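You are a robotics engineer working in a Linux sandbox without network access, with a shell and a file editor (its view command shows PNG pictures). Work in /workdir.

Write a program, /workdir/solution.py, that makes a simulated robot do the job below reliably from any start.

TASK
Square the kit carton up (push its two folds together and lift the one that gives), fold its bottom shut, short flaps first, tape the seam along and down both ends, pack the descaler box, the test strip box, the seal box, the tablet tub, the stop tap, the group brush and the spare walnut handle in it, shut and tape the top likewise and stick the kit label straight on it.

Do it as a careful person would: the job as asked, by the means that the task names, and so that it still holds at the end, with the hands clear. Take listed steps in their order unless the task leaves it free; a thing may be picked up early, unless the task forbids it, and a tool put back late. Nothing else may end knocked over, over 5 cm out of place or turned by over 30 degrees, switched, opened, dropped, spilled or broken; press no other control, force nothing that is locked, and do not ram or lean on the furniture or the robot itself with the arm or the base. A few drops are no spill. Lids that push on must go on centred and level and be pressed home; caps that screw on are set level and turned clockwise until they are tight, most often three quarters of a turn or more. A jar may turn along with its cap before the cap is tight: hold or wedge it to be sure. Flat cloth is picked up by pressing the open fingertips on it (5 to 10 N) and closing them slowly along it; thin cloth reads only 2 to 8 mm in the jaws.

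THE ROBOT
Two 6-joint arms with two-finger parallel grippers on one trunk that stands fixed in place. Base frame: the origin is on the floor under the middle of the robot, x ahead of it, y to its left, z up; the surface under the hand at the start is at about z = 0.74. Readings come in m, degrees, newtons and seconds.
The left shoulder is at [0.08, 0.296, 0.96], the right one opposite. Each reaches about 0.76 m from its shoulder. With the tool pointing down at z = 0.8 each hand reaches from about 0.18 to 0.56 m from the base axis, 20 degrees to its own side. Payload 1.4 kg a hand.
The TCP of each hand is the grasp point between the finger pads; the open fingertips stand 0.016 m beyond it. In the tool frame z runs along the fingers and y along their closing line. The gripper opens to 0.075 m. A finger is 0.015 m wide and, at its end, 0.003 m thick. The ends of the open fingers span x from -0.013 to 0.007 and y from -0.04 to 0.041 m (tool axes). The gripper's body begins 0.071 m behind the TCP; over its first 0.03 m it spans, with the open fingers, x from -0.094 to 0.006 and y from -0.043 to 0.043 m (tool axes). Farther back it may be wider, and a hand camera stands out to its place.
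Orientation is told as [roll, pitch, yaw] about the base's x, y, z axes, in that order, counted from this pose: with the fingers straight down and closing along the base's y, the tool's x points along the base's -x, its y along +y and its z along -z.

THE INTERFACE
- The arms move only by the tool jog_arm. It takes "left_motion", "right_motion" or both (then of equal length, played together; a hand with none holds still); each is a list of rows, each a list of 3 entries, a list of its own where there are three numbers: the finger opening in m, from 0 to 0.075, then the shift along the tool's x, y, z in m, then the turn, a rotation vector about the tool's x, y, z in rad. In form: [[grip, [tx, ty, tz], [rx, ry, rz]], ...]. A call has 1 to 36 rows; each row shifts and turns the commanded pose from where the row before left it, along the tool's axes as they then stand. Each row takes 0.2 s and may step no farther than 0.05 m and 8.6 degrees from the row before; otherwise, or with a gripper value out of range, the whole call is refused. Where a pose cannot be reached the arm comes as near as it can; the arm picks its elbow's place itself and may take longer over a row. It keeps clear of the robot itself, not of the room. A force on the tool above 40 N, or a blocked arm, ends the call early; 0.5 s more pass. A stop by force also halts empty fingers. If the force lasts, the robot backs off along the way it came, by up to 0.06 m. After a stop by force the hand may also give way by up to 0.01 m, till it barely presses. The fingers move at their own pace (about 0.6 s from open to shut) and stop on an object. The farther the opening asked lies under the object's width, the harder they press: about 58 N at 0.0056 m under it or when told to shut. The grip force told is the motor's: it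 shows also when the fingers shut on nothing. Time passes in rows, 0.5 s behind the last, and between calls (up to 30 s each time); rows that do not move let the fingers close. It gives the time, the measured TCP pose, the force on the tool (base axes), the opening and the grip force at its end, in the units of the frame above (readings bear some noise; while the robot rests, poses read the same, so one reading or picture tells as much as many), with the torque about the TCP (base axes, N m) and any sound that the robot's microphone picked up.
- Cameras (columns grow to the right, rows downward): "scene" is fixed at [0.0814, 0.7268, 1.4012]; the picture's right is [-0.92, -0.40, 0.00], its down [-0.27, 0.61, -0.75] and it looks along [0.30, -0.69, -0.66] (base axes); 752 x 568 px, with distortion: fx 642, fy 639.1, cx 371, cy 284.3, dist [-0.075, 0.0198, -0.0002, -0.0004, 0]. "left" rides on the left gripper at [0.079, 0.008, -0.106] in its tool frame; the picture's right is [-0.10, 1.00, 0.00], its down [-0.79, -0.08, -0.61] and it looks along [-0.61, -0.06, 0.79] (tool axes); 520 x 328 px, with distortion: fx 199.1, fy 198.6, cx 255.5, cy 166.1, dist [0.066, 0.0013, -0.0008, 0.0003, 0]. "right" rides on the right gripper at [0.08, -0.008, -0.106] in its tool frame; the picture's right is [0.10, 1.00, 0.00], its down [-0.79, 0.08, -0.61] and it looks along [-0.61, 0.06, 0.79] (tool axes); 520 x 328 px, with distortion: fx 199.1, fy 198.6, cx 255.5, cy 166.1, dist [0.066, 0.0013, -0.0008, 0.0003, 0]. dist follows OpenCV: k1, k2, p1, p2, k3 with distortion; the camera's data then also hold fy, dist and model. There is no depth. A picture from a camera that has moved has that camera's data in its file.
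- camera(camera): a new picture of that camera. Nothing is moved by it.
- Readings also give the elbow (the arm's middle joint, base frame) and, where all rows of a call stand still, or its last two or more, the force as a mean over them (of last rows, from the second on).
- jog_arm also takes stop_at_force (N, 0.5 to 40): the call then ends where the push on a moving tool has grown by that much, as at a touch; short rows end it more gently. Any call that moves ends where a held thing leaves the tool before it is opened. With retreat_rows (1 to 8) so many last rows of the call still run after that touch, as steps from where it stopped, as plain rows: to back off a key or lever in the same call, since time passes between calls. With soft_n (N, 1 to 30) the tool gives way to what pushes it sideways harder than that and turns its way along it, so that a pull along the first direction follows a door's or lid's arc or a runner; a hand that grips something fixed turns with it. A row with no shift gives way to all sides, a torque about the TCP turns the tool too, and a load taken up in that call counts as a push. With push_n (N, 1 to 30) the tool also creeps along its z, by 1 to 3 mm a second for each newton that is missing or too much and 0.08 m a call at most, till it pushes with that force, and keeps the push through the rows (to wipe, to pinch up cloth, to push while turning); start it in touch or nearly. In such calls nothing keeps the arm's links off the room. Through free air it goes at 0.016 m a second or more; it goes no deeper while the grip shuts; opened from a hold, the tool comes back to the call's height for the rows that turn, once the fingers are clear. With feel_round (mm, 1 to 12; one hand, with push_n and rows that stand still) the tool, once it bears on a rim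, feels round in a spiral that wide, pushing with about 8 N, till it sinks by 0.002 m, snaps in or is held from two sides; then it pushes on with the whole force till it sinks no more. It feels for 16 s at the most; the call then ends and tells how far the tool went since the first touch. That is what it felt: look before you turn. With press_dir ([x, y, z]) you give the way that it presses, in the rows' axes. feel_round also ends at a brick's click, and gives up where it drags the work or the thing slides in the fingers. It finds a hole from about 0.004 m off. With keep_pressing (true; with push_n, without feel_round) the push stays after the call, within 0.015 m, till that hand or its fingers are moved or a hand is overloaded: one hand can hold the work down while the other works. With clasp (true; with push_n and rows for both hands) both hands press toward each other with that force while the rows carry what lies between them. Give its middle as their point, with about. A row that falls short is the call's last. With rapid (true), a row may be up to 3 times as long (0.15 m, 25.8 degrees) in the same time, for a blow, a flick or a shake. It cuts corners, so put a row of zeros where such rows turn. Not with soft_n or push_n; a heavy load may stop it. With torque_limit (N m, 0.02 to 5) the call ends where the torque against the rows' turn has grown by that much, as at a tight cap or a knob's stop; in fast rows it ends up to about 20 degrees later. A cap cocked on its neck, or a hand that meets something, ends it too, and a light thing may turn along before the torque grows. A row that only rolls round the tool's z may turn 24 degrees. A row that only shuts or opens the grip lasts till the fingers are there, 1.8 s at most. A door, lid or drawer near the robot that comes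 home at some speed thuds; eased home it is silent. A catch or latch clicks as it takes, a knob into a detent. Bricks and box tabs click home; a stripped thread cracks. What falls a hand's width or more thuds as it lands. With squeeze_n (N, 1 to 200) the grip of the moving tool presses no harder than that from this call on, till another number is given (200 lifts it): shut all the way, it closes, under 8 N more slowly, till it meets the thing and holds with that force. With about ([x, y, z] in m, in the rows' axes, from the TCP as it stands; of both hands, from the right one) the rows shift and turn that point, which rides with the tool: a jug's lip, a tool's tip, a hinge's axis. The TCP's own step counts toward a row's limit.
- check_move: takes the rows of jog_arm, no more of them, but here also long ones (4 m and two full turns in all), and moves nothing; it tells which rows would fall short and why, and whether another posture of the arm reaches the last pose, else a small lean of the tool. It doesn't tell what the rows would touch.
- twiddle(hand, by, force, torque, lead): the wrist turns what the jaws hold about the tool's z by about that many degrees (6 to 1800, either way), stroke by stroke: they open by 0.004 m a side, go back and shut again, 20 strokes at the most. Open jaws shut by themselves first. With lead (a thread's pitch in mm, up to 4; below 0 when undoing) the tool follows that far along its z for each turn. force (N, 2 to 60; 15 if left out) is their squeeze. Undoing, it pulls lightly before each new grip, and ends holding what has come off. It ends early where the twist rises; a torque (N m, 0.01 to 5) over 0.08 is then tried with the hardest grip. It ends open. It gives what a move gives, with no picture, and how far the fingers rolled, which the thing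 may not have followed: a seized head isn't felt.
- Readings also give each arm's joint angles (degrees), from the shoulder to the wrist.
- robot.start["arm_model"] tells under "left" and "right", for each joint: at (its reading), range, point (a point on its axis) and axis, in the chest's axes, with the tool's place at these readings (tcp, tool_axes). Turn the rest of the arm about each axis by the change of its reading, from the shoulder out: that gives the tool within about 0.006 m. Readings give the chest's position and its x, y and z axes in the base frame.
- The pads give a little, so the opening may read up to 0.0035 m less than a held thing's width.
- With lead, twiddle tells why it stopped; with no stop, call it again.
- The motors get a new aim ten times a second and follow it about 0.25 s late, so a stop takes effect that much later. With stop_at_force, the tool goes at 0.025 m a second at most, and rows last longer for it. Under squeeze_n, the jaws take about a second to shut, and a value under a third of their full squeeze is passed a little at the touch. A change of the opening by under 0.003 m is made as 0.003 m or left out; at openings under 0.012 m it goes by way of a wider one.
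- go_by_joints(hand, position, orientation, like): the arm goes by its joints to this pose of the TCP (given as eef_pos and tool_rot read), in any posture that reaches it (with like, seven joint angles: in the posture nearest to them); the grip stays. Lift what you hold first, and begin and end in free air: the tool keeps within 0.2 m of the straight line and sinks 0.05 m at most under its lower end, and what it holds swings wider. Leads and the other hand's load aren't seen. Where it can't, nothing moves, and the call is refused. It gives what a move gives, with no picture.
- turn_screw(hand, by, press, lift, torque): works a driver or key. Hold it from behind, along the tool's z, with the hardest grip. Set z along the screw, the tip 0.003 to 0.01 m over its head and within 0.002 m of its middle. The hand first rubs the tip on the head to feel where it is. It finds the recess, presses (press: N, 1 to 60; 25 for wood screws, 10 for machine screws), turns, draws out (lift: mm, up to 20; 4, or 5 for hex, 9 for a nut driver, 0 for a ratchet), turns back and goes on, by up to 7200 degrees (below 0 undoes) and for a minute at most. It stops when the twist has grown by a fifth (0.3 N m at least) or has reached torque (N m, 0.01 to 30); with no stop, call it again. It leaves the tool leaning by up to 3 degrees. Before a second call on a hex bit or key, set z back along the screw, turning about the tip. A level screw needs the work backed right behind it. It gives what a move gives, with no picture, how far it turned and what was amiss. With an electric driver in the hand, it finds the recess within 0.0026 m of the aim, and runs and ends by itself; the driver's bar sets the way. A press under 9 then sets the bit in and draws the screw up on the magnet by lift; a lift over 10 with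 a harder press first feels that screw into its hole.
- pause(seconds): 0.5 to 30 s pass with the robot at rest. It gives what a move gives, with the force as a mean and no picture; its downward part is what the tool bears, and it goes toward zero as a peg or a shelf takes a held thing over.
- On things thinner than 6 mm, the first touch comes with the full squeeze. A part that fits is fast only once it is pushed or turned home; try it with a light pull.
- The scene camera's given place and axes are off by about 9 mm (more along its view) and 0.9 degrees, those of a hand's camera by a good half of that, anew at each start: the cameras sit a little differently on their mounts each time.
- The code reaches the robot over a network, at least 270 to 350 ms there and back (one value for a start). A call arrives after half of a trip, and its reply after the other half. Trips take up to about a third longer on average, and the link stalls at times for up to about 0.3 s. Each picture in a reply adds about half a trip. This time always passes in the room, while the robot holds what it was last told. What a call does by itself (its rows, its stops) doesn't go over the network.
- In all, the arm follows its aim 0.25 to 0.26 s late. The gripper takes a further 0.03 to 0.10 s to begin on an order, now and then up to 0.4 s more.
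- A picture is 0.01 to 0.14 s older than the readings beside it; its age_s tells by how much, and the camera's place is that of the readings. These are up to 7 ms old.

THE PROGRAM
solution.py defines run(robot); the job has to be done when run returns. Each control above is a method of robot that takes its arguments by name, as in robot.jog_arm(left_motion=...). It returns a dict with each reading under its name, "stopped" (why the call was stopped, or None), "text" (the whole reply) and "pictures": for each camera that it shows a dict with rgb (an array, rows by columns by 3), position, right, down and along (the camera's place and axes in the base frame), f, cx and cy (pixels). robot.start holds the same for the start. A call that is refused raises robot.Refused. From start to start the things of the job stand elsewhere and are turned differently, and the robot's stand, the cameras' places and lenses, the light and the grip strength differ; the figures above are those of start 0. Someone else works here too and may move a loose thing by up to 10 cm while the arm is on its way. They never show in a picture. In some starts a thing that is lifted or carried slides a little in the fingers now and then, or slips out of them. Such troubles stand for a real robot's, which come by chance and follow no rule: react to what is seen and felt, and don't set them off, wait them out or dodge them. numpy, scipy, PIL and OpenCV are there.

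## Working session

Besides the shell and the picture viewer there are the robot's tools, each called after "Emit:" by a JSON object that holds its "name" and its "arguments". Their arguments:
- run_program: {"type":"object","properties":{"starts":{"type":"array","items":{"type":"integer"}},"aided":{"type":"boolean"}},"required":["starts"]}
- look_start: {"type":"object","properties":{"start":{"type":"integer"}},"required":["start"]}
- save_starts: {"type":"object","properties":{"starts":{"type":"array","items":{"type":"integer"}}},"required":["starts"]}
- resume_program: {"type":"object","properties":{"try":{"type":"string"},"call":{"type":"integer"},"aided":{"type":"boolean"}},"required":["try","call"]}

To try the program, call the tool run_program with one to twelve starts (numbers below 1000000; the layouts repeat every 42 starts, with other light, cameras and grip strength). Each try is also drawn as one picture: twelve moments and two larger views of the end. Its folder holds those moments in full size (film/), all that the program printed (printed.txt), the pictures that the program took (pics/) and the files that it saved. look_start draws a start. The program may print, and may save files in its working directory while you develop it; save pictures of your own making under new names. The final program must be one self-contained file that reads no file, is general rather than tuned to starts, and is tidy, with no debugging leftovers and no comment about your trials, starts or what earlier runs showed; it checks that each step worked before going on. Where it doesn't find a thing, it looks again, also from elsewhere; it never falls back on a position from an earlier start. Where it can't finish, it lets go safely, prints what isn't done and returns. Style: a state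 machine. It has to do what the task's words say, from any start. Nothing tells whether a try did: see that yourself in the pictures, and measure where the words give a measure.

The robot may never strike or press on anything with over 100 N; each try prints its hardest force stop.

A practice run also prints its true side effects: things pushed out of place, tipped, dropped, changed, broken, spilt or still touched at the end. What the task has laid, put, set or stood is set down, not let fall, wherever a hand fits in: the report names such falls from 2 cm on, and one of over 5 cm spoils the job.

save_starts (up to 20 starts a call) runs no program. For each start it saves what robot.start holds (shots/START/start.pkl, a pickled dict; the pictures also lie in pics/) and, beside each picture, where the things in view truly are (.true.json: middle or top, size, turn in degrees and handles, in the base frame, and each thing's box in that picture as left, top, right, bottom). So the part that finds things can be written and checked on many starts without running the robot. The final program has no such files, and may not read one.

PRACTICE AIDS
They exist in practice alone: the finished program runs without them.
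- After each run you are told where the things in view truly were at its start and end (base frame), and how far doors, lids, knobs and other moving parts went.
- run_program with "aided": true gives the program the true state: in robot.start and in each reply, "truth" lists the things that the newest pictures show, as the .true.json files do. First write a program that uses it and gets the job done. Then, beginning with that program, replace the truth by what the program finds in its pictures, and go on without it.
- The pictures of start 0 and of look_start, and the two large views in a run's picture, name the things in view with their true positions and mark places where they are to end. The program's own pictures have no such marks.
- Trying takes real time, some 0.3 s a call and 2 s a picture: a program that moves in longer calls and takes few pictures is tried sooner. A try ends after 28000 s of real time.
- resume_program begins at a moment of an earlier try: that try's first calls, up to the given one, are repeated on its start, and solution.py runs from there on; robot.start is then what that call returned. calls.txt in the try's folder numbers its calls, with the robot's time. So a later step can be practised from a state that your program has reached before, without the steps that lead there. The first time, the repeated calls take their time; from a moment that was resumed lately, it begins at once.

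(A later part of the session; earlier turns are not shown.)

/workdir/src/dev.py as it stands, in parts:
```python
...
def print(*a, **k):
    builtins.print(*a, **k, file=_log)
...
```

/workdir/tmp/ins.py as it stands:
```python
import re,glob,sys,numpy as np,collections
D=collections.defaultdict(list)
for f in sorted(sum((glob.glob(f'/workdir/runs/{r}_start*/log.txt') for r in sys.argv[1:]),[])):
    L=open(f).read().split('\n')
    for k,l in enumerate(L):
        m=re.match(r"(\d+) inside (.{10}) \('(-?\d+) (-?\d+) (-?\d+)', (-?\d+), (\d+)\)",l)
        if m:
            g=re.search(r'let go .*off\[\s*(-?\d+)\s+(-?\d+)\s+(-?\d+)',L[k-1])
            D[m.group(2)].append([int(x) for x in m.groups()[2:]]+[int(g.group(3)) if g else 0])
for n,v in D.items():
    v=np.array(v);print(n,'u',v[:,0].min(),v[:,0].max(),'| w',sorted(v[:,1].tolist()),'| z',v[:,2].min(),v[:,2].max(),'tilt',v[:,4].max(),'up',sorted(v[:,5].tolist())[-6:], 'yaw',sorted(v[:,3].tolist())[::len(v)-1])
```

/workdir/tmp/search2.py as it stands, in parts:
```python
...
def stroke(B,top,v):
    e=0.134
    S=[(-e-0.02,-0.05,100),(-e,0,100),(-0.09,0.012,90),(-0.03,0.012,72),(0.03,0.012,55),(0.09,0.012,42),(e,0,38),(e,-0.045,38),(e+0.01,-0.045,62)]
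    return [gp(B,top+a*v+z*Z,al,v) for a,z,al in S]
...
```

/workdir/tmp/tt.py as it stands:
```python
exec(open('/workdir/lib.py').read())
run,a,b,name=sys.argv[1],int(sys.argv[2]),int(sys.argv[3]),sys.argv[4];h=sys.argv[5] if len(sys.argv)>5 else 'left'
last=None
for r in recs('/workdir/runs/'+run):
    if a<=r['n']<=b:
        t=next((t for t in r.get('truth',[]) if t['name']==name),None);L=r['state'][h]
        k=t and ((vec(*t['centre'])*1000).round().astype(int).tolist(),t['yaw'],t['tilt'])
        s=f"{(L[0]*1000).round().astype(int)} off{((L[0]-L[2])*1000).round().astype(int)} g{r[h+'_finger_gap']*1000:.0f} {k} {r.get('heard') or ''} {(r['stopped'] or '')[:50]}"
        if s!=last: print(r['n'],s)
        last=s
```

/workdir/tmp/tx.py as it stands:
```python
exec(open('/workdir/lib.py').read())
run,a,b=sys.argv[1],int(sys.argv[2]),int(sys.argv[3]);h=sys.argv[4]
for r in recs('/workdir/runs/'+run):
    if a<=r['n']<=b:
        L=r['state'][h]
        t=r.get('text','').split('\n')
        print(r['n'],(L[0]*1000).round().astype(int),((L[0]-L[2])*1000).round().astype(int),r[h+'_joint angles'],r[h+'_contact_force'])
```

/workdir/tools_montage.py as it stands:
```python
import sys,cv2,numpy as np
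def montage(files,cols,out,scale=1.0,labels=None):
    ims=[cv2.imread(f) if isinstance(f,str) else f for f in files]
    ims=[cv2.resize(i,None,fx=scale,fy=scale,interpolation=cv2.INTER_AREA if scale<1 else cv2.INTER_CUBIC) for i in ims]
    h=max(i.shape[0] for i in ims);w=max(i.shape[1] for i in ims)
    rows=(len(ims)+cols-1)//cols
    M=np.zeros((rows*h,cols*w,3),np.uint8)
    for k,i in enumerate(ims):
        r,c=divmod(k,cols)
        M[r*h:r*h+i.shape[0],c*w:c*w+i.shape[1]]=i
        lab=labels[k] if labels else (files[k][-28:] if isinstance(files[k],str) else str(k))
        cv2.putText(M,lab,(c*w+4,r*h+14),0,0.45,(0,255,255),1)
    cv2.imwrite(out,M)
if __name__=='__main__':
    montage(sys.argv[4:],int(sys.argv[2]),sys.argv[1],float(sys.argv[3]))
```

```bash
cd /workdir && ls runs/095_start52 | tr '\n' ' ' | cut -c1-1500; ls runs/095_start52/pics | grep png | wc -l; ls runs/095_start52/pics | grep png | tail -5; sed -n 120,202p src/dev.py
```

```text
calls.txt conf_1508.pkl end_1309.png end_1457.png end_599.png end_728.png end_853.png film film.png log.txt pics printed.txt rec.pkl see_1086.pkl see_1101.pkl see_1114.pkl see_1134.pkl see_1151.pkl see_1170.pkl see_1190.pkl see_1283.pkl see_1302.pkl see_1326.pkl see_1433.pkl see_1450.pkl see_1487.pkl see_1503.pkl see_291.pkl see_305.pkl see_331.pkl see_349.pkl see_362.pkl see_377.pkl see_389.pkl see_410.pkl see_428.pkl see_448.pkl see_470.pkl see_565.pkl see_579.pkl see_592.pkl see_613.pkl see_707.pkl see_721.pkl see_741.pkl see_833.pkl see_846.pkl see_866.pkl see_882.pkl solution.py spot_1029.pkl spot_1043.pkl spot_133.pkl spot_1462.pkl spot_1512.pkl spot_1534.pkl spot_224.pkl spot_236.pkl spot_253.pkl state_0_survey.pkl state_1013_pack.pkl state_1029_pack.pkl state_103_clear.pkl state_1043_pack.pkl state_1062_pack.pkl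 state_1080_pack.pkl state_1086_fold_short_flaps.pkl state_1108_crease_short_flaps.pkl state_1126_bend_long_flaps.pkl state_1164_press_long_flaps.pkl state_1184_check_flaps.pkl state_1190_take_gun.pkl state_1202_tape_seam.pkl state_120_clear.pkl state_1269_lay_gun.pkl state_1277_check_flaps.pkl state_1283_face_carton.pkl state_1302_check_tape.pkl state_1302_face_carton.pkl state_1326_take_gun.pkl state_1338_tape_seam.pkl state_1416_lay_gun.pkl state_1427_check_flaps.pkl state_1433_face_carton.pkl state_1450_check_tape.pkl state_1450_face_carton.pkl state_1457_take_label.pkl state_1471_stick_label.pkl state_1481_rub_label.pkl state_1503_return_gun.pkl state_1534
216
928_scene.png
932_left.png
956_left.png
971_left.png
994_left.png
            try: return state()
            except (Trouble,robot.Refused): raise
            except Exception: print(traceback.format_exc()[-700:]);raise
        traced.__name__=state.__name__
        was=job.interrupted;nxt=Job.step(job,traced)
        if state==job.recover: job.interrupted=was
        if state.__name__=='survey' and job.bench: print('edges',job.edges,'bench',job.bench.values[:3],carton_err(job.carton),[thing_err(t) for t in job.standing_about()])
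        return nxt
    job.step=step
    if not job.work(state): print('GIVE UP');job.work(job.give_up)
    print('to do',job.to_do)
    return job
_wrap(Folder,'pin_down',lambda s,r,o,h:print(f'{NCALL[0]} pin {o:.3f} h{r*1000:.1f} off',((s.left.pose.p-s.left.aim.p)*1000).round().astype(int)))


def true_roller(rig):
    g=TRUTH.get('blue tape gun')
    if 'blue tape gun' not in FRESH or not g.get('handles'): return None
    G=rig.right.pose.R@rig.right.holds[1].pose.R.T;hp=vec(*g['handles'][0]);a=unit(G@vec(0.0937,0.0177,0));b=unit(vec(*g['centre'])-hp)
    return hp+Rot.from_rotvec(np.cross(a,b)).as_matrix()@G@(ROLLER*[1,1,0])
I=lambda v:' '.join(f'{x*1000:.0f}' for x in v)
_slog=open('stroke.txt','w',buffering=1)
def _stroke(s,r,along,up,pitch,push=0,down=0,pressing=None):
    print=lambda *a:builtins.print(*a,file=_slog)
    t=true_roller(s.rig);t='' if t is None else 'true '+I(seam_axes(s.carton)@(t-s.carton.top))
    w=TRUTH.get('kit carton') if 'kit carton' in FRESH else None
    c=I(seam_axes(s.carton)@(vec(*w['centre'])-s.carton.panels()[0][0])) if w and norm(vec(*w['centre'])-s.carton.panels()[0][0])<.08 else I(seam_axes(s.carton)@(vec(*w['centre'])-s.carton.panels()[6][0])) if w else ''
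    print(NCALL[0],f"[{I((along,up))}] a{pitch:.0f} H{push:.0f} V{down:.0f} at {I(r)} {t} g{s.rig.right.gap*1000:.0f} C {c}",s.rig.reply.get('heard') or '')
_wrap(Stroke,'to',_stroke)
def look_ends(job):
    if "DRY" in globals(): return
    c=job.carton
    for h in job.hands.values():
        if h.holds: continue
        P=[view_of(c.top-h.arm.side*0.1*c.along-0.02*Z,d,c.yaw+(0 if h.name=='left' else 180)+a,e,dip=26) for d in(.2,.16) for a in(0,-20,20,-40,40) for e in(40,50,30,60)]
        p,_=job.easiest(range(len(P)),lambda k:{h:[P[k]]},lambda k:k/2000,gap=OPEN);job.swing(h,P[p].opened(OPEN));job.pause(.5)
        cv2.imwrite(f'end_{NCALL[0]}_{h.name}.png',job.picture(h).rgb[::-1,::-1,::-1]);job.park(h)

def _confirm(t,r,p):
    print(f"{NCALL[0]} conf {t.name[-10:]} {r} {lastq()} {thing_err(t)}")
    if not r: pickle.dump(dict(pics=[dict(q.__dict__) for q in p],name=t.name,at=(t.at,t.yaw),truth={n:TRUTH[n] for n in FRESH}),open(f'conf_{NCALL[0]}.pkl','wb'))
_wrap(Thing,'confirm',_confirm)
_li=Packer.lower_in
def _dli(s,way):
    t,g=s.left.holds;_li(s,way);c=s.carton;A=np.array([c.along,c.across,Z]);T=TRUTH.get(t.name)
    print(NCALL[0],'inside',t.name[-10:],(I(A@(vec(*T['centre'])-c.at)),round(wrap(T['yaw']-c.yaw,180)),T['tilt']) if t.name in FRESH else '?',s.heard.strip());s.heard=''
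Packer.lower_in=_dli
_lg=Carrier.let_go
def _dlg(s,h,gap):
    if h.holds and norm(h.pose.p-h.aim.p)>0.006: show(s,'let go',h)
    _lg(s,h,gap)
Carrier.let_go=_dlg
def _label(s,tag):
    g=TRUTH.get('kit label');c=s.carton
    if g: print(NCALL[0],tag,I(np.array([c.along,c.across,Z])@(vec(*g['centre'])-c.top)),g['yaw'],g['foot_top_z'],parts()[:12])
for _n in 'peel_label lay_label wipe_label'.split(): _wrap(Labeller,_n,lambda s,r,*a,_n=_n:_label(s,_n))
_wrap(Labeller,'label_on_top',lambda s,r,p:print(NCALL[0],'label seen',r and (I(np.array([s.carton.along,s.carton.across])@(r[0]-s.carton.top)),round(r[1],1))))
VOTES=[];_ts=tape_shows
def tape_shows(pictures,*a):
    r=_ts(pictures,*a);VOTES.append(r);LASTFIT[0]=pictures;return r
def _th(s,r):
    print(NCALL[0],'tape',r,[''.join('.T'[int(v)] for v in V) for V in VOTES[-3:]],parts());P=LASTFIT[0]
    pickle.dump(dict(pics=[dict(p.__dict__) for p in P],expected=[],got=s.carton.__dict__,truth={n:TRUTH[n] for n in FRESH}),open(f'tape_{NCALL[0]}.pkl','wb'))
    cv2.imwrite(f'end_{NCALL[0]}.png',np.hstack([p.rgb[::-1,::-1,::-1] for p in P[:-1]] or [P[0].rgb]))
if 'DRY' not in globals(): _wrap(Taper,'tape_holds',_th)

_wrap(Carrier,'drag_in',lambda s,r,h,t:print(NCALL[0],'dragged',t.name,t.at,t.yaw,thing_err(t)))
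_wrap(Rig,'anchor',lambda s,r,h:show(s,'ANCHOR',h))
_tu=Carrier.take_up
def _dtu(s,h,t,g):
    print(f"{NCALL[0]} take {t.name[-10:]} {h.name[0]} at{t.at[:2].round(2)} el{h.arm.solve(g.at(*g.seat(t)))[2]:.0f} w{g.width*1000:.0f} lean{np.degrees(np.arcsin(g.pose.R[2,0])):.0f} tilt{np.degrees(np.arcsin(g.pose.R[2,1])):.0f}")
    return _tu(s,h,t,g)
Carrier.take_up=_dtu
_sg=Rig.set_grip
def _dsg(s,h,gap,**o):
    _sg(s,h,gap,**o)
    if gap==0 and 'squeeze_n' in o: show(s,'shut',h)
Rig.set_grip=_dsg

_wrap(Packer,'shift_tub',lambda s,r,h:print(NCALL[0],'SHIFTED TUB',h.name,'tablet tub' in FRESH,I(np.array([s.carton.along,s.carton.across,Z])@(vec(*TRUTH['tablet tub']['centre'])-s.carton.at))))
_ma=Carrier.move_anywhere
def _dma(s,t,k): print(NCALL[0],'ANYWHERE',t.name);_ma(s,t,k)
Carrier.move_anywhere=_dma
```

```bash
cd /workdir && python3 tools_montage.py tmp/e.png 2 0.9 runs/095_start52/end_599.png runs/095_start52/end_728.png runs/095_start52/end_853.png runs/095_start52/end_1309.png runs/095_start52/end_1457.png; awk '$1>=520 && $1<=549' runs/095_start52/stroke.txt; echo; awk '$1>=1385 && $1<=1416' runs/095_start52/stroke.txt
```

```text
520 [9 18] a60 H2 V7 at 7 -3 18 true 6 2 11 g22 C -2 -3 -1 rip
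521 [26 18] a54 H2 V7 at 25 -1 18 true 25 2 10 g22 C -2 -3 -1 rip
522 [43 18] a49 H2 V7 at 43 -2 17 true 41 0 10 g22 C -2 -3 -1 
523 [60 17] a43 H2 V7 at 60 -3 17 true 57 -1 10 g22 C -2 -3 -1 rip
524 [78 17] a38 H2 V7 at 78 -1 17 true 75 3 10 g22 C -2 -3 -1 rip
525 [95 17] a34 H2 V7 at 94 -1 17 true 90 3 10 g22 C -2 -3 -1 rip
526 [101 17] a34 H2 V7 at 101 -1 17 true 98 2 9 g22 C -2 -3 -1 
527 [107 17] a34 H2 V7 at 107 -1 17 true 104 3 10 g22 C -2 -3 -1 rip
529 [105 17] a32 H2 V1 at 104 0 17 true 100 4 11 g22 C -3 -3 -1 
530 [109 17] a32 H2 V1 at 109 2 16 true 104 6 11 g22 C -3 -3 -1 
531 [113 17] a32 H2 V1 at 112 2 17 true 107 5 11 g22 C -3 -3 -1 
532 [117 17] a32 H2 V1 at 116 1 17 true 111 4 11 g22 C -3 -3 -1 
533 [121 17] a32 H2 V1 at 120 0 17 true 116 3 11 g22 C -3 -3 -1 
534 [125 17] a32 H2 V1 at 125 0 17 true 121 3 10 g22 C -3 -3 -1 
535 [128 17] a32 H2 V1 at 133 -1 11 true 129 2 5 g22 C -3 -3 -1 
536 [136 2] a32 H1 V1 at 140 -1 -7 true 137 3 -13 g22 C -3 -3 -1 
537 [140 -2] a32 H0 V1 at 140 2 -8 true 137 6 -15 g22 C -3 -3 -1 
538 [140 -2] a32 H-3 V1 at 141 8 -5 true 137 14 -10 g22 C -3 -3 -1 
539 [141 -2] a32 H-7 V1 at 142 5 -5 true 138 13 -11 g22 C -3 -3 -1 rip
540 [142 -10] a32 H-7 V2 at 143 4 -12 true 138 12 -18 g22 C -3 -3 -1 
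541 [142 -18] a32 H-7 V2 at 143 2 -18 true 138 10 -25 g22 C -3 -3 -1 rip
542 [142 -26] a32 H-7 V2 at 143 1 -25 true 138 9 -30 g22 C -3 -3 -1 
543 [142 -33] a32 H-7 V2 at 143 1 -33 true 138 7 -38 g22 C -3 -3 -1 
544 [142 -41] a32 H-7 V2 at 143 1 -41 true 138 9 -45 g22 C -3 -3 -1 rip
545 [142 -41] a41 H-6 V0 at 142 -3 -35 true 138 4 -41 g22 C -3 -3 -1 rip
546 [145 -41] a49 H-6 V0 at 142 -3 -34 true 137 3 -40 g22 C -3 -3 -1 snap
548 [182 -41] a49 H0 V0 at 184 -3 -39 true 183 -0 -48 g22 C -3 -3 -1 

1385 [125 16] a32 H2 V1 at 115 11 16 true 109 7 10 g22 C 2 -2 -1 
1386 [128 16] a32 H2 V1 at 116 10 15 true 109 -1 11 g22 C 2 -2 -1 
1387 [132 16] a32 H2 V1 at 116 10 16 true 109 -1 11 g22 C 2 -2 -1 
1388 [136 16] a32 H2 V1 at 116 10 16 true 109 -1 11 g22 C 2 -2 -1 
1389 [140 16] a32 H2 V1 at 116 10 16 true 109 -1 11 g22 C 2 -2 -1 
1390 [144 16] a32 H2 V1 at 116 10 16 true 109 -1 11 g22 C 2 -2 -1 
1391 [148 16] a32 H2 V1 at 116 10 16 true 110 -5 11 g22 C 2 -2 -1 
1392 [152 16] a32 H2 V1 at 116 10 16 true 110 -5 11 g22 C 2 -2 -1 
1393 [119 4] a32 H1 V1 at 116 9 15 true 110 -5 11 g22 C 2 -2 -1 
1394 [119 4] a32 H1 V1 at 116 9 15 true 110 -5 11 g22 C 2 -2 -1 
1395 [119 4] a32 H1 V1 at 116 9 15 true 110 -5 11 g22 C 2 -2 -1 
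1396 [119 4] a32 H1 V1 at 116 9 15 true 110 -5 11 g22 C 2 -2 -1 
1397 [119 4] a32 H1 V1 at 116 9 15 true 110 -5 11 g22 C 2 -2 -1 
1398 [119 4] a32 H1 V1 at 116 9 15 true 110 -5 11 g22 C 2 -2 -1 
1399 [119 4] a32 H1 V1 at 116 9 15 true 110 -5 11 g22 C 2 -2 -1 
1400 [119 4] a32 H1 V1 at 116 9 15 true 110 -5 11 g22 C 2 -2 -1 
1401 [116 -4] a32 H0 V1 at 117 9 15 true 110 -5 11 g22 C 2 -2 -1 
1402 [117 -4] a32 H-3 V1 at 120 6 14 true 110 -5 11 g22 C 2 -2 -1 
1403 [120 -4] a32 H-7 V1 at 124 3 13 true 110 -5 11 g22 C 2 -2 -1 
1404 [124 -12] a32 H-7 V2 at 123 3 14 true 110 -5 11 g22 C 2 -2 -1 
1405 [124 -19] a32 H-7 V2 at 123 3 14 true 110 -5 11 g22 C 2 -2 -1 
1406 [124 -27] a32 H-7 V2 at 123 3 14 true 110 -5 11 g22 C 2 -2 -1 
1407 [124 -35] a32 H-7 V2 at 123 3 14 true 110 -5 11 g22 C 2 -2 -1 
1408 [124 -43] a32 H-7 V2 at 123 3 14 true 110 -5 11 g22 C 2 -2 -1 
1409 [124 -43] a41 H-6 V0 at 123 4 12 true 110 -5 11 g22 C 2 -2 -1 
1410 [126 -43] a49 H-6 V0 at 124 4 12 true 110 -5 11 g22 C 2 -2 -1 
1411 [129 -43] a56 H-6 V0 at 124 4 12 true 110 -4 11 g22 C 2 -2 -1 
1412 [133 -43] a63 H-6 V0 at 124 4 12 true 110 -3 11 g22 C 2 -2 -1 
1413 [135 -43] a70 H-6 V0 at 124 4 12 true 110 -3 11 g22 C 2 -2 -1 
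1415 [164 -43] a70 H0 V0 at 117 9 15 true 110 -4 11 g22 C 2 -2 -1 
```

View /workdir/tmp/e.png

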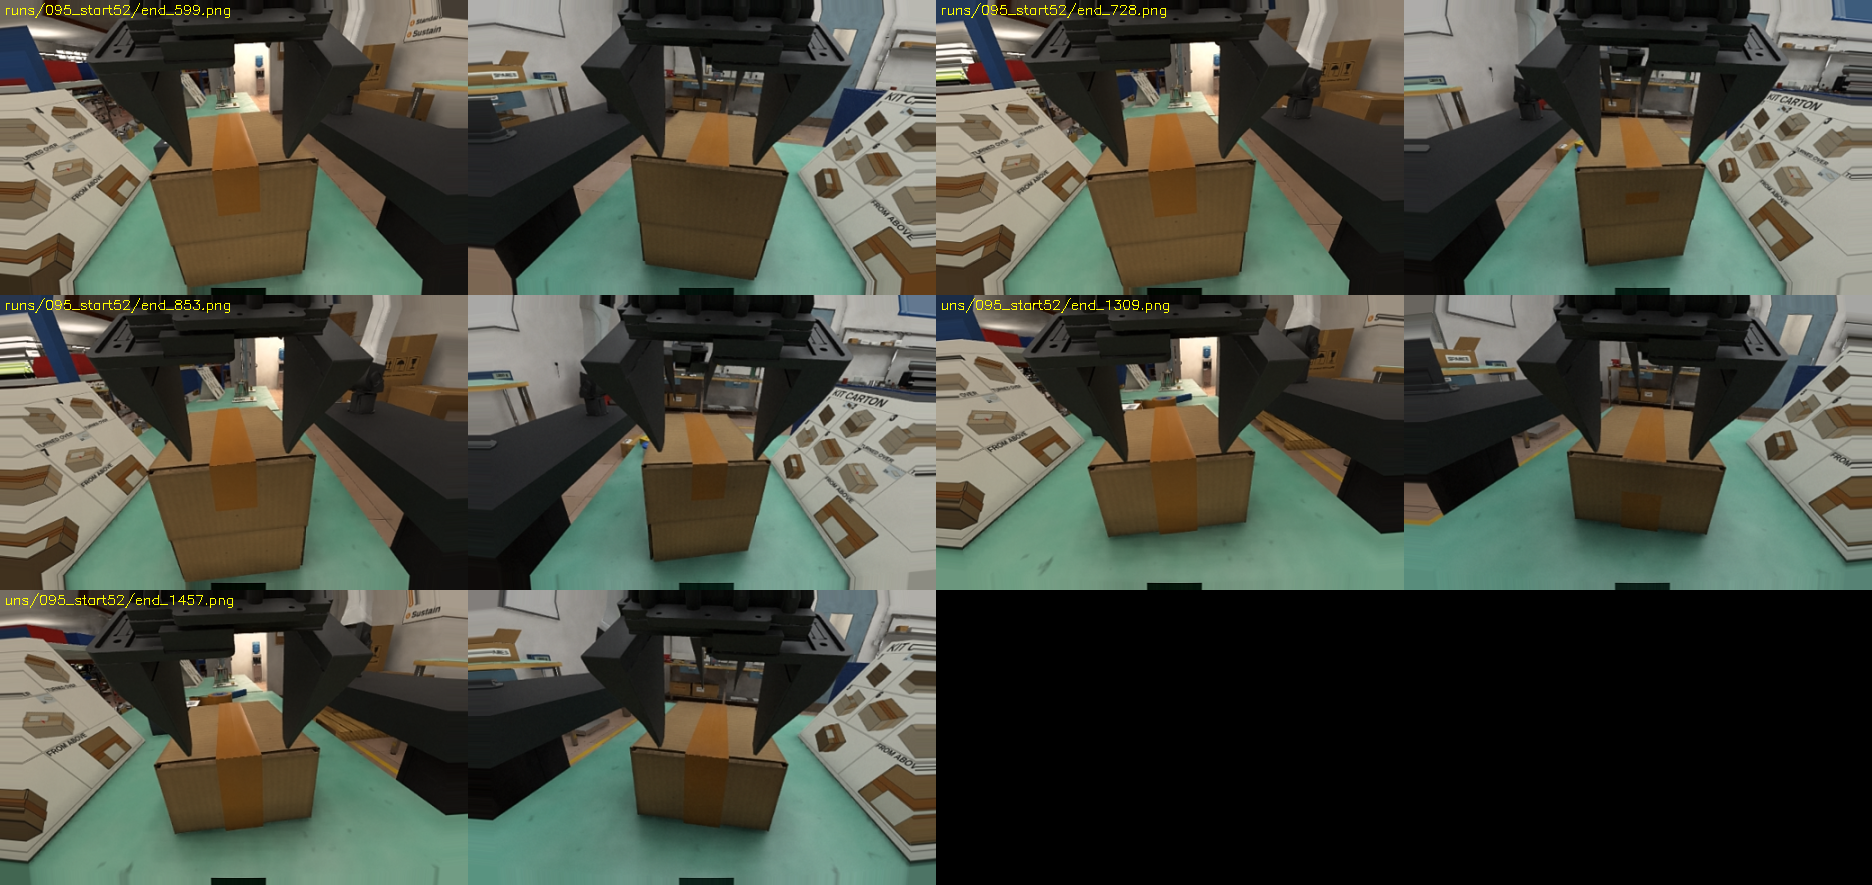

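```bash
cd /workdir && f=runs/095_start52/stroke.txt; awk '$1>=485 && $1<=516' $f | cut -c1-90; echo; awk '$1>=756 && $1<=782' $f| cut -c1-90; echo; awk '$1>=1202 && $1<=1232' $f| cut -c1-90; echo; head -18 runs/095_start18/stroke.txt | cut -c1-90
```

```text
489 [-158 -55] a106 H0 V0 at -157 1 -58 true -157 2 -63 g22 C -3 -4 -1 
490 [-158 -55] a106 H0 V0 at -158 0 -56 true -158 2 -59 g22 C -3 -4 -1 
491 [-138 -55] a106 H0 V0 at -139 1 -54 true -138 4 -57 g22 C -3 -4 -1 
492 [-134 -55] a106 H3 V0 at -137 -0 -54 true -134 3 -57 g22 C -3 -4 -1 
494 [-134 -55] a106 H7 V0 at -137 -2 -53 true -133 4 -56 g22 C -3 -3 -1 
495 [-137 -49] a106 H7 V0 at -137 -1 -50 true -135 2 -54 g22 C -3 -3 -1 
496 [-137 -43] a106 H7 V0 at -138 -1 -42 true -135 5 -47 g22 C -3 -3 -1 
497 [-137 -37] a106 H7 V0 at -137 1 -39 true -134 5 -42 g22 C -3 -3 -1 
498 [-137 -31] a106 H7 V0 at -137 0 -33 true -134 5 -37 g22 C -3 -3 -1 
499 [-137 -25] a106 H7 V0 at -137 0 -25 true -134 5 -29 g22 C -3 -3 -1 
500 [-137 -18] a106 H5 V0 at -136 2 -17 true -135 6 -23 g22 C -3 -3 -1 
501 [-137 -12] a106 H3 V0 at -136 2 -12 true -135 6 -18 g22 C -3 -3 -1 
502 [-137 -6] a106 H2 V0 at -135 0 -4 true -134 3 -8 g22 C -3 -3 -1 
503 [-137 -0] a106 H2 V0 at -135 -1 1 true -134 3 -3 g22 C -3 -3 -1 
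504 [-137 6] a106 H2 V0 at -133 -0 5 true -133 2 -0 g22 C -3 -3 -1 
505 [-137 12] a106 H2 V0 at -127 -0 11 true -124 4 7 g22 C -3 -3 -1 
507 [-121 8] a102 H1 V1 at -121 -4 14 true -121 -3 10 g22 C -3 -3 -1 
508 [-111 8] a102 H1 V1 at -112 -4 16 true -110 -2 11 g22 C -3 -3 -1 
509 [-111 8] a99 H2 V4 at -92 3 15 true -88 6 12 g22 C -3 -3 -1 rip
510 [-111 8] a99 H2 V8 at -94 4 14 true -89 6 11 g22 C -3 -3 -1 
511 [-105 8] a97 H2 V9 at -94 3 14 true -89 7 11 g22 C -3 -3 -1 
512 [-95 8] a94 H2 V10 at -92 2 14 true -89 6 11 g22 C -3 -3 -1 
515 [-78 14] a87 H2 V7 at -81 -1 15 true -78 4 10 g22 C -2 -3 -1 rip
516 [-60 15] a81 H2 V7 at -67 -3 16 true -64 2 11 g22 C -2 -3 -1 

760 [-158 -55] a106 H0 V0 at -157 2 -59 true -155 3 -59 g22 C 0 -1 -1 
761 [-158 -55] a106 H0 V0 at -156 0 -57 true -155 3 -58 g22 C 0 -1 -1 
762 [-138 -55] a106 H0 V0 at -140 -2 -53 true -138 1 -54 g22 C 0 -1 -1 
763 [-134 -55] a106 H3 V0 at -136 -1 -52 true -134 5 -53 g22 C 0 -1 -1 rip
765 [-134 -55] a106 H7 V0 at -135 -3 -53 true -134 4 -55 g22 C 0 -1 -1 
766 [-135 -49] a106 H7 V0 at -136 -2 -52 true -135 3 -55 g22 C 0 -1 -1 
767 [-135 -43] a106 H7 V0 at -135 1 -45 true -134 6 -47 g22 C 0 -1 -1 
768 [-135 -37] a106 H7 V0 at -135 1 -39 true -132 7 -42 g22 C 0 -1 -1 
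769 [-135 -31] a106 H7 V0 at -135 1 -31 true -134 5 -35 g22 C 0 -1 -1 rip
770 [-135 -25] a106 H7 V0 at -135 1 -24 true -133 6 -27 g22 C 0 -1 -1 
771 [-135 -18] a106 H5 V0 at -134 3 -18 true -133 7 -20 g22 C 0 -1 -1 rip
772 [-135 -12] a106 H3 V0 at -134 -0 -11 true -133 3 -13 g22 C 0 -1 -1 
773 [-135 -6] a106 H2 V0 at -133 1 -7 true -134 6 -10 g22 C 0 -1 -1 
774 [-135 -0] a106 H2 V0 at -132 -1 1 true -131 3 -1 g22 C 0 -1 -1 
775 [-135 6] a106 H2 V0 at -125 2 9 true -123 5 7 g22 C 0 -1 -1 
777 [-119 8] a102 H1 V1 at -108 -2 13 true -105 1 12 g22 C 0 -1 -1 
778 [-109 8] a99 H2 V4 at -92 1 13 true -90 5 11 g22 C 0 -1 -1 rip
779 [-109 8] a99 H2 V8 at -94 4 12 true -89 6 11 g22 C 0 -1 -1 
780 [-103 8] a97 H2 V9 at -93 2 12 true -89 7 11 g22 C 0 -1 -1 
781 [-93 8] a94 H2 V10 at -92 2 13 true -87 7 11 g22 C 0 -1 -1 

1208 [-158 -55] a106 H0 V0 at -156 3 -57 true -157 5 -62 g22 C 3 -3 -1 
1209 [-158 -55] a106 H0 V0 at -158 1 -55 true -158 2 -56 g22 C 3 -3 -1 
1210 [-138 -55] a106 H0 V0 at -137 1 -59 true -136 3 -62 g22 C 3 -3 -1 
1211 [-134 -55] a106 H3 V0 at -137 -3 -55 true -136 0 -59 g22 C 3 -3 -1 rip
1213 [-134 -55] a106 H7 V0 at -136 -3 -52 true -134 1 -56 g22 C 3 -3 -1 
1214 [-136 -49] a106 H7 V0 at -136 -1 -51 true -135 5 -54 g22 C 3 -3 -1 
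1215 [-136 -43] a106 H7 V0 at -136 1 -43 true -134 7 -48 g22 C 3 -3 -1 
1216 [-136 -37] a106 H7 V0 at -136 1 -38 true -135 6 -43 g22 C 3 -3 -1 
1217 [-136 -31] a106 H7 V0 at -136 1 -30 true -135 5 -36 g22 C 3 -3 -1 
1218 [-136 -25] a106 H7 V0 at -136 1 -25 true -135 6 -30 g22 C 3 -3 -1 
1219 [-136 -18] a106 H5 V0 at -135 1 -20 true -136 6 -25 g22 C 3 -3 -1 
1220 [-136 -12] a106 H3 V0 at -134 2 -14 true -134 5 -18 g22 C 3 -3 -1 
1221 [-136 -6] a106 H2 V0 at -135 1 -6 true -135 6 -11 g22 C 3 -3 -1 
1222 [-136 -0] a106 H2 V0 at -134 0 1 true -135 3 -5 g22 C 3 -3 -1 
1223 [-136 6] a106 H2 V0 at -127 0 10 true -124 4 7 g22 C 3 -3 -1 
1225 [-120 8] a102 H1 V1 at -124 -5 11 true -127 -3 5 g22 C 3 -3 -1 
1226 [-110 8] a102 H1 V1 at -123 -4 12 true -125 0 7 g22 C 3 -3 -1 
1227 [-110 8] a102 H1 V1 at -101 -6 16 true -99 -3 12 g22 C 3 -3 -1 snap, rip
1228 [-110 8] a99 H2 V4 at -85 5 15 true -84 9 11 g22 C 3 -3 -1 
1229 [-110 8] a99 H2 V8 at -89 5 14 true -84 8 11 g22 C 3 -3 -1 
1230 [-104 8] a97 H2 V9 at -89 4 14 true -84 9 11 g22 C 3 -3 -1 
1231 [-94 8] a94 H2 V10 at -87 3 15 true -81 9 11 g22 C 3 -3 -1 

434 [-158 -55] a106 H0 V0 at -157 1 -61 true -158 5 -63 g22 C -0 2 -1 
435 [-158 -55] a106 H0 V0 at -159 -0 -55 true -161 1 -58 g22 C -0 2 -1 
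436 [-138 -55] a106 H0 V0 at -138 1 -55 true -139 4 -58 g22 C -0 2 -1 
437 [-134 -55] a106 H3 V0 at -137 -1 -55 true -135 3 -56 g22 C -0 2 -1 
439 [-134 -55] a106 H7 V0 at -138 -2 -55 true -137 3 -57 g22 C -0 2 -1 
440 [-138 -49] a106 H7 V0 at -138 0 -49 true -138 7 -50 g22 C -0 2 -1 rip
441 [-138 -43] a106 H7 V0 at -139 1 -43 true -136 5 -44 g22 C -0 2 -1 
442 [-138 -37] a106 H7 V0 at -139 0 -37 true -137 4 -40 g22 C -0 2 -1 rip
443 [-138 -31] a106 H7 V0 at -139 0 -31 true -138 4 -33 g22 C -0 2 -1 
444 [-138 -25] a106 H7 V0 at -139 0 -26 true -138 4 -28 g22 C -0 2 -1 
445 [-138 -18] a106 H5 V0 at -138 1 -19 true -138 6 -22 g22 C -0 2 -1 
446 [-138 -12] a106 H3 V0 at -137 1 -9 true -137 5 -12 g22 C -0 2 -1 
447 [-138 -6] a106 H2 V0 at -136 2 -6 true -137 5 -10 g22 C -0 2 -1 
448 [-138 -0] a106 H2 V0 at -135 -2 2 true -136 2 0 g22 C -0 2 -1 
449 [-138 6] a106 H2 V0 at -131 -0 6 true -132 4 4 g22 C -0 2 -1 
451 [-122 8] a102 H1 V1 at -129 -3 8 true -132 1 4 g22 C -0 2 -1 
452 [-112 8] a102 H1 V1 at -127 -2 9 true -130 1 4 g22 C -0 2 -1 
453 [-112 8] a102 H1 V1 at -123 -2 12 true -127 3 8 g22 C -0 2 -1 rip
```

```bash
cd /workdir && grep " tape [FT]" runs/08[7-9]_*/log.txt runs/09*/log.txt | awk '{print $3}' | sort | uniq -c; grep " tape False" runs/08[7-9]_*/log.txt runs/09*/log.txt | cut -c1-110; cat > tmp/rip.py <<'E'
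import glob,re,collections
C=collections.Counter()
for f in sorted(glob.glob('runs/08[89]_*/stroke.txt')+glob.glob('runs/09[35]_*/stroke.txt')):
    S=[];cur=None
    for l in open(f):
        if ' a106 ' in l:
            if cur is None or ('H0' in l and len(cur)>3): cur=[];S.append(cur)
            cur.append(l)
        else: cur=None
    print(f[5:-11],' | '.join(''.join('R' if 'rip' in l else 'S' if 'snap' in l else '.' for l in s[2:]) for s in S))
E
python3 tmp/rip.py
```

```text
      6 False
     95 True
runs/087_start12/log.txt:1046 tape False ['TTTTTTTTTTTTTTTTTTTTTTT', '....', 'TTTT'] y-87 t90 th=89 bt=90 ft=9
runs/087_start19/log.txt:941 tape False ['TTTTTTTTTTTTTTTTTTTTTTT', '....', 'TTTT'] y-92 t90 th=89 bt=90 ft=90
runs/088_start48/log.txt:497 tape False ['TTTTTTTTTTTTTTTTTTTTTTT', '....', 'TTTT'] y-82 t90 th=89 bb=90 fb=90
runs/095_start52/log.txt:599 tape False ['TTTTTTTTTTTTTTTTTTTTTTT', 'TTTT', '....'] y-88 t90 th=90 bb=90 fb=90
runs/095_start52/log.txt:728 tape False ['TTTTTTTTTTTTTTTTTTTTTTT', 'TTTT', 'T..T'] y-82 t90 th=90 bb=90 fb=90
runs/095_start52/log.txt:1309 tape False ['TTTTTTTTTTTTTTTTTTTTTTT', 'TTTT', '....'] y-85 t90 th=90 bt=90 ft=9
088_start1 ...R.R....... | .R.R.R..R....
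088_start10 .R...R...R..R | .R.R..R......
088_start11 ....R.R....... | .R..R.R.......
088_start14 .R..R..R... | .R.R.R........
088_start15 .R...R..R... | ..R..R..R....
088_start17 ...R.R....... | .R..R.R......R
088_start2 ...R.R..R... | .RRR.R.......
088_start3 .............. | ....R.R....... | .R..R.R......
088_start46 ....R.R...... | .R.R..R.R....
088_start48 ...R..R.R.... | ....R.R.R.... | .R.R.R...R...
088_start5 ...R..R.R.... | .R.R..R.....R
088_start8 ....R.R...... | ..R.R.R......
089_start14 .R..R..R..R. | .R..R..R...
089_start42 ...R..R....... | .R.R..R......
089_start49 ....RR..R.... | .R.R..R......
089_start51 ....R.R..R... | .RRR..R..R...
089_start54 ...R..R...... | .R..RR..R....
089_start55 
089_start56 ....R.R....... | .R..R.R......
089_start58 ...R..R...... | .R.R..R.....R
089_start60 .R.R..R.... | .R..R..R...
089_start61 ...R.R...R...
089_start88 ...R..R...... | .R..R.R.......
089_start90 ...R.R..R.... | .R...R..R...
093_start20 ...R.R..R.... | .R..R.R.......
093_start21 ....R.R......
093_start22 
093_start23 ...R..R.R.... | .R...R.......
093_start24 ...R..R.....
093_start25 ...R..R......
093_start26 ...R.R....... | .RRR.R.......
093_start27 .R..R...R... | .R..R.R......
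093_start28 .R.R..R... | .RRR.R..R...R
093_start29 ....R.R....... | .R..R.R......
093_start30 ...R.R..R....R | .R..R.R.....R | .R..RR...R...
093_start31 ...R.R....... | .R...R..R...
095_start18 ...R.R....... | .R..RR.......
095_start21 ...R..R.R..... | .R.R..R......
095_start22 ...R..R.R... | .R...R..R....
095_start24 ...R..R.R...R | .R..R.R......
095_start25 ...R.R....... | .R...R.R....
095_start31 ...R.R...R... | .R.R..R.R....
095_start52 .............. | ....R........ | .R....R.R.... | .R........... | .RR.R.R......
095_start53 .R...R..R.... | .R..R.R.......
095_start63 .R...R..R...
095_start64 .R.R...R... | .R...R..R..R
095_start66 .....RR....... | .R..RR.......
095_start9 ...R..R.....R | .R..R.R......
```

```bash
cd /workdir && python3 tmp/tt.py 095_start9 583 597 'descaler box' left; python3 tmp/tx.py 095_start9 585 597 left; python3 tmp/tt.py 095_start9 583 597 'kit carton' left | cut -c40-; python3 tmp/ins.py 095; grep -h "shut | r" runs/09[35]*/log.txt runs/089*/log.txt | grep "t90" | grep -o "y-[0-9]*" | sort | uniq -c | tr '\n' ' '
```

```text
583 [530 320 769] off[ 0 -1 -3] g47 ([532, 320, 757], 90.0, 0)  
584 [529 320 782] off[-1 -1 -2] g47 ([531, 321, 769], 90.0, 0)  
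585 [529 320 813] off[-1 -2 -4] g47 ([530, 320, 800], 90.0, 0)  
586 [342   3 980] off[-3  0 -3] g47 ([343, 1, 966], -92.0, 10)  
587 [343   4 982] off[-2  0 -1] g47 ([343, 2, 968], -92.0, 10)  
588 [327   0 825] off[1 0 0] g47 ([325, -2, 811], -92.0, 15)  
589 [327   0 826] off[1 0 0] g47 ([325, -2, 811], -92.0, 15)  
590 [333  -7 805] off[ 7 -7  7] g47 ([332, -9, 792], -92.0, 14)  
591 [334  -8 804] off[ 7 -8  6] g47 ([332, -11, 791], -92.0, 14)  
592 [332  -7 804] off[ 6 -8  6] g47 ([330, -10, 792], -92.0, 14)  
593 [332  -7 804] off[ 6 -8  7] g47 ([330, -10, 792], -92.0, 14)  
594 [337 -14 798] off[ 11 -15  12] g47 ([336, -18, 786], -92.0, 13)  
595 [336 -13 805] off[ 10 -14  11] g56 ([328, -15, 763], -91.0, 3)  stopped in row 2 (left hand): the force on the too
596 [336 -13 805] off[0 0 0] g56 ([328, -15, 763], -91.0, 3)  
597 [334 -11 803] off[-2  2 -1] g75 ([327, -16, 763], -92.0, 3)  
585 [529 320 813] [-1 -2 -4] [-8.9, 51.0, 0.0, 69.1, 57.9, 87.6, 83.6] [0.6, 0.4, -2.2]
586 [342   3 980] [-3  0 -3] [51.1, 29.5, 0.0, 66.5, 73.8, 89.4, -37.8] [3.8, -5.0, 0.4]
587 [343   4 982] [-2  0 -1] [50.9, 29.0, 0.0, 66.8, 73.6, 89.4, -38.3] [1.4, -1.6, -0.1]
588 [327   0 825] [1 0 0] [48.0, 53.3, 0.0, 64.2, 72.7, 76.5, -42.8] [-2.2, 2.5, -0.6]
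589 [327   0 826] [1 0 0] [48.0, 53.3, 0.0, 64.2, 72.7, 76.5, -42.8] [-1.4, 1.4, -1.0]
590 [333  -7 805] [ 7 -7  7] [48.0, 54.8, 0.0, 65.4, 67.8, 76.5, -42.8] [-2.0, 1.9, -0.2]
591 [334  -8 804] [ 7 -8  6] [48.0, 54.6, 0.0, 65.8, 67.1, 76.3, -42.7] [2.8, -2.8, 1.3]
592 [332  -7 804] [ 6 -8  6] [48.1, 54.7, 0.0, 65.7, 67.5, 76.1, -42.7] [0.3, -0.8, 1.0]
593 [332  -7 804] [ 6 -8  7] [48.1, 54.8, 0.0, 65.6, 67.7, 76.1, -42.7] [-2.1, 0.1, 1.3]
594 [337 -14 798] [ 11 -15  12] [48.1, 55.1, 0.0, 65.9, 65.0, 76.1, -42.6] [0.1, 0.2, 4.1]
595 [336 -13 805] [ 10 -14  11] [48.1, 54.6, 0.0, 65.4, 66.2, 76.0, -42.7] [2.8, -1.6, 0.4]
596 [336 -13 805] [0 0 0] [48.1, 54.6, 0.0, 65.4, 66.3, 76.0, -42.7] [0.8, 1.2, 0.3]
597 [334 -11 803] [-2  2 -1] [48.2, 54.6, 0.0, 65.9, 66.3, 76.1, -42.6] [0.8, -1.2, 0.6]
59, 2, 792], -90.0, 90)  
59, 2, 792], -90.0, 90)  
59, 2, 792], -90.0, 90)  
59, 2, 792], -90.0, 90)  
59, 2, 792], -90.0, 90)  
 2, 792], -90.0, 90)  
 2, 792], -90.0, 90)  
59, 2, 792], -90.0, 90)  
59, 2, 792], -90.0, 90)  
59, 2, 792], -90.0, 90)  
59, 2, 792], -90.0, 90)  
([459, 1, 795], -90.0, 89)  
([459, 2, 792], -89.0, 90)  stopped in row 2 (left hand): the force on the too
 2, 792], -89.0, 90)  
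57, -1, 792], -90.0, 90)  
scaler box u -6 4 | w [-56, -51, -50, -50, -49, -49, -49, -49, -47, -44, -43] | z 23 24 tilt 3 up [0, 0, 0, 0, 0, 4] yaw [-1, 1]
 strip box u -5 52 | w [56, 57, 58, 58, 58, 58, 59, 60, 60, 61, 61, 62] | z 17 18 tilt 3 up [0, 0, 0, 0, 0, 0] yaw [-5, 2]
nut handle u -10 19 | w [21, 22, 23, 23, 23, 25, 25, 25, 26, 26, 27, 28] | z 20 20 tilt 120 up [10, 10, 10, 10, 11, 11] yaw [-2, 1]
roup brush u -208 12 | w [-7, -6, -6, -6, -6, -5, -5, -2, -2, -2, 234] | z 15 22 tilt 0 up [0, 0, 0, 8, 9, 20] yaw [-1, 84]
tablet tub u -3 5 | w [-49, -45, -45, -43, -43, -42, -42, -42, -41, -40, -39] | z 59 61 tilt 3 up [0, 0, 0, 0, 0, 0] yaw [-87, 88]
      2 y-27       5 y-28       9 y-29       8 y-30       2 y-31      13 y-32      28 y-33       1 y-34       1 y-38       1 y-39       1 y-40       1 y-55       2 y-83       2 y-84       7 y-85      10 y-86      12 y-87       8 y-88       5 y-89       4 y-90       2 y-92 
```

```bash
cd /workdir && cat src/plan.py | sed -n 1,75p; cat lib.py | head -60; cat tmp/tx.py
```

```text
# ---------------------------------------------------------------- ways through free air

FINGER_BALLS = np.array([[-0.003, 0.002, 0.009, 0.008], [-0.008, 0.005, -0.008, 0.013], [-0.018, 0.007, -0.03, 0.02],
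                         [-0.02, 0.004, -0.055, 0.024], [-0.055, 0.004, -0.058, 0.024]])
HAND_BALLS = np.array([[-0.044 + x, y, -0.087, 0.03] for x in (-0.027, 0.027) for y in (-0.02, 0.02)]
                      + [[-0.044, 0, -0.125, 0.038], [0.085, 0, -0.112, 0.024], [0.045, 0, -0.122, 0.014],
                         [0.012, 0, -0.132, 0.016]])
LINK_RADII = vec(0.045, 0.045, 0.045, 0.055, 0.055, 0.05, 0.045, 0.045, 0.042, 0.042)
SHYNESS = 0.022     # the arms refuse to come nearer to each other
NO_BALLS = np.zeros((0, 4))
JOINT_LEVERS = np.radians(vec(0.4, 0.4, 0.35, 0.25, 0.2, 0.12))


def hand_balls(gap, held=NO_BALLS):
    """The hand and what it holds as balls (x, y, z, radius) in the tool's axes."""
    finger = FINGER_BALLS + [0, gap / 2, 0, 0]
    return np.vstack([finger, finger * [1, -1, 1, 1], HAND_BALLS, held])


def arm_balls(arm, q, tool):
    """Middles (one set for each row of joint angles) and radii of the balls that cover an arm."""
    p, R, points, axes = arm.chain(np.atleast_2d(q))
    shoulder, elbow, knuckle, wrist = points[:, 1:5].transpose(1, 0, 2)
    links = [shoulder + k * (elbow - shoulder) for k in (0.3, 0.53, 0.77, 1)]
    links += [elbow + k * (knuckle - elbow) for k in (0.25, 0.5, 0.75, 1)]
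    links += [wrist, wrist + 0.05 * arm.side * axes[:, 4]]
    middles = np.concatenate([np.stack(links, 1), p[:, None] + tool[:, :3] @ R.transpose(0, 2, 1)], 1)
    return middles, np.r_[LINK_RADII, tool[:, 3]]


def block(middle, yaw, size):
    """An upright obstacle that stands on the table, as its foot's middle, its axes and half its extent."""
    return on_table(middle), turn(Z, yaw), vec(size[0] / 2, size[1] / 2, size[2])


def grown(obstacle, by):
    return obstacle[0], obstacle[1], obstacle[2] + by


STAND = [(vec(0, 0, 0.872), np.eye(3), vec(0.16, 0.45, 0.018)), (vec(0, 0, 0.7), np.eye(3), vec(0.11, 0.4, 0.16)),
         (vec(-0.04, 0, 1.0), np.eye(3), vec(0.035, 0.035, 0.6)), (vec(0.02, 0, 1.33), np.eye(3), vec(0.07, 0.07, 0.06))]


def distance_to(points, obstacle):
    middle, axes, half = obstacle
    d = np.abs((points - middle) @ axes) - half
    return norm(np.maximum(d, 0)) + np.minimum(d.max(-1), 0)


def rim(obstacle):
    """Points round a block's foot."""
    middle, axes, half = obstacle
    line = np.linspace(-1, 1, 30)
    return middle + np.array([point for k in line for point in ((k, -1, 0), (k, 1, 0), (-1, k, 0), (1, k, 0))]) * half @ axes.T


def gap_between(obstacle, things):
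    return min(distance_to(rim(obstacle), thing.block()).min() for thing in things)


def blocked(eye, rays, obstacle):
    """Which of these rays from a point meet the obstacle."""
    middle, axes, half = obstacle
    ends = (np.array([-half, half]) - (eye - middle) @ axes).reshape((2,) + (1,) * (rays.ndim - 1) + (3,)) / (rays @ axes + 1e-9)
    return np.maximum(ends.min(0).max(-1), 0) < ends.max(0).min(-1)


def clearance(middles, radii, blocks, balls=None, low=False, sunk=0.0):
    """For each set of balls, the least distance to the table, the blocks and the other arm's balls.
    With `low`, the fingers' ends may touch the table, which counts as `sunk` lower."""
    least = middles[..., 2] - TABLE + sunk + 0.04 * low * (radii < 0.015)
    for obstacle in blocks:
        least = np.minimum(least, distance_to(middles, obstacle))
    if balls is not None:
        others, sizes = balls
import pickle,sys,time,json,glob,os
for _f in open('/workdir/src/ORDER').read().split(): exec(open(f'/workdir/src/{_f}').read())
np.set_printoptions(suppress=True,linewidth=200,precision=3)
def load_pics(f):
    out=[]
    for d in pickle.load(open(f,'rb')):
        p=Picture.__new__(Picture);p.__dict__.update(d);out.append(p)
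    return out
def recs(run):
    f=open(run+'/rec.pkl','rb');o=[]
    while 1:
        try:o.append(pickle.load(f))
        except EOFError:return o
def truths(run,upto=10**9):
    T={}
    for r in recs(run):
        if r['n']<=upto: T.update({t['name']:t for t in r.get('truth',[])})
    return T
def save(name,im): cv2.imwrite(f'/workdir/tmp/{name}.png',np.ascontiguousarray(im[...,::-1]).astype(np.uint8))
def old_survey(s):
    run=f'/workdir/runs/069_start{s}';Rr=[r for r in recs(run)];P=[]
    for d in pickle.load(open(run+'/survey.pkl','rb')):
        shot=dict(rgb=d['rgb'],f=d['focus'][0],fy=d['focus'][1],cx=d['centre'][0],cy=d['centre'][1],dist=d['dist'],position=d['place'],right=d['axes'][:,0],down=d['axes'][:,1],along=d['axes'][:,2])
        H={h:Hand(h,Rr[1]) for h in HANDS};h=None
        if d['name']!='scene':
            h=H[d['name']];R=d['axes']@d['mount'][1].T;h.reading=Pose(d['place']-R@d['mount'][0],R);h.q=d['q']
        p=Picture(shot,h)
        for o in H.values():
            if o is not h:
                if o.name=='left' or h is None or True: m,r=o.balls(o.arm.solve(Pose(vec(0.27,0.42*o.arm.side,0.99),DOWN)));p.hide(m[0],r)
        P.append(p)
    for n in('scene','left','right'):
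        t=table_tone([p for p in P if p.name==n])
        for p in P:
            if p.name==n: classify(p,t)
    return P,truths(run,101)
COL=np.array([(120,200,160),(0,100,0),(0,60,255),(255,255,0),(255,120,0),(170,130,80),(150,150,0),(255,170,120),(255,0,0),(110,40,20),(0,0,0),(255,255,255),(160,160,160),(90,0,90)],np.uint8)
class _R: pass
def fake(s,cls=None):
    """a job that knows layout s from truth"""
    sys.path.insert(0,'/workdir');from lay import things
    r=_R();r.start=pickle.load(open(f'/workdir/shots/{s}/start.pkl','rb'));J=(cls or Folder)(r);T=things(s)
    c=T['kit carton'];J.carton=Carton(on_table(c['centre']),c['yaw'])
    for t,n in [(J.gun,'blue tape gun'),(J.label,'kit label'),(J.leaflet,'leaflet')]+[(t,t.name) for t in J.items]:
        if n in T: t.at=on_table(T[n].get('handles',[T[n]['centre']])[0]);t.yaw=T[n]['yaw']
    nx={1:.23,2:.23,6:.28,8:.135,14:.23,16:.145}.get(s,.2);J.edges=(vec(nx,-.72),vec(nx+.68,.54))
    return J
def fake2(s):
    J=fake(s,Job);c=J.carton
    if J.gun.at is None: J.gun.at=on_table((J.label.at[0]-0.3,min(c.at[1]-0.43,-0.42)));J.gun.yaw=0
    nx=J.edges[0][0] if s in(1,2,6,8,14,16) else min(J.label.at[0]-0.41,0.28);J.edges=(vec(nx,-.75),vec(nx+.68,.54))
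    if J.leaflet.at is None: J.leaflet.at=on_table((nx+.6,.06));J.leaflet.yaw=-90
    return J
def draw(J,zones=()):
    im=np.full((270,420,3),255,np.uint8);px=lambda P:np.int32(np.c_[180-P[:,1]*300,280-P[:,0]*300])
    hull=lambda b:cv2.convexHull(px(rim(b)))
    cv2.rectangle(im,*px(np.array(J.edges)).tolist(),(200,240,220),-1)
    cv2.fillPoly(im,[hull(J.carton.block())],(210,170,120))
    for z in zones: cv2.polylines(im,[hull(z)],True,(150,150,150))
    for t,col in zip(J.items+[J.label,J.gun,J.leaflet],[(0,130,0),(255,120,0),(220,220,0),(0,80,255),(255,0,0),(0,0,0),(130,50,30),(180,180,180),(60,120,200),(220,220,220)]):
exec(open('/workdir/lib.py').read())
run,a,b=sys.argv[1],int(sys.argv[2]),int(sys.argv[3]);h=sys.argv[4]
for r in recs('/workdir/runs/'+run):
    if a<=r['n']<=b:
        L=r['state'][h]
        t=r.get('text','').split('\n')
        print(r['n'],(L[0]*1000).round().astype(int),((L[0]-L[2])*1000).round().astype(int),r[h+'_joint angles'],r[h+'_contact_force'])
```

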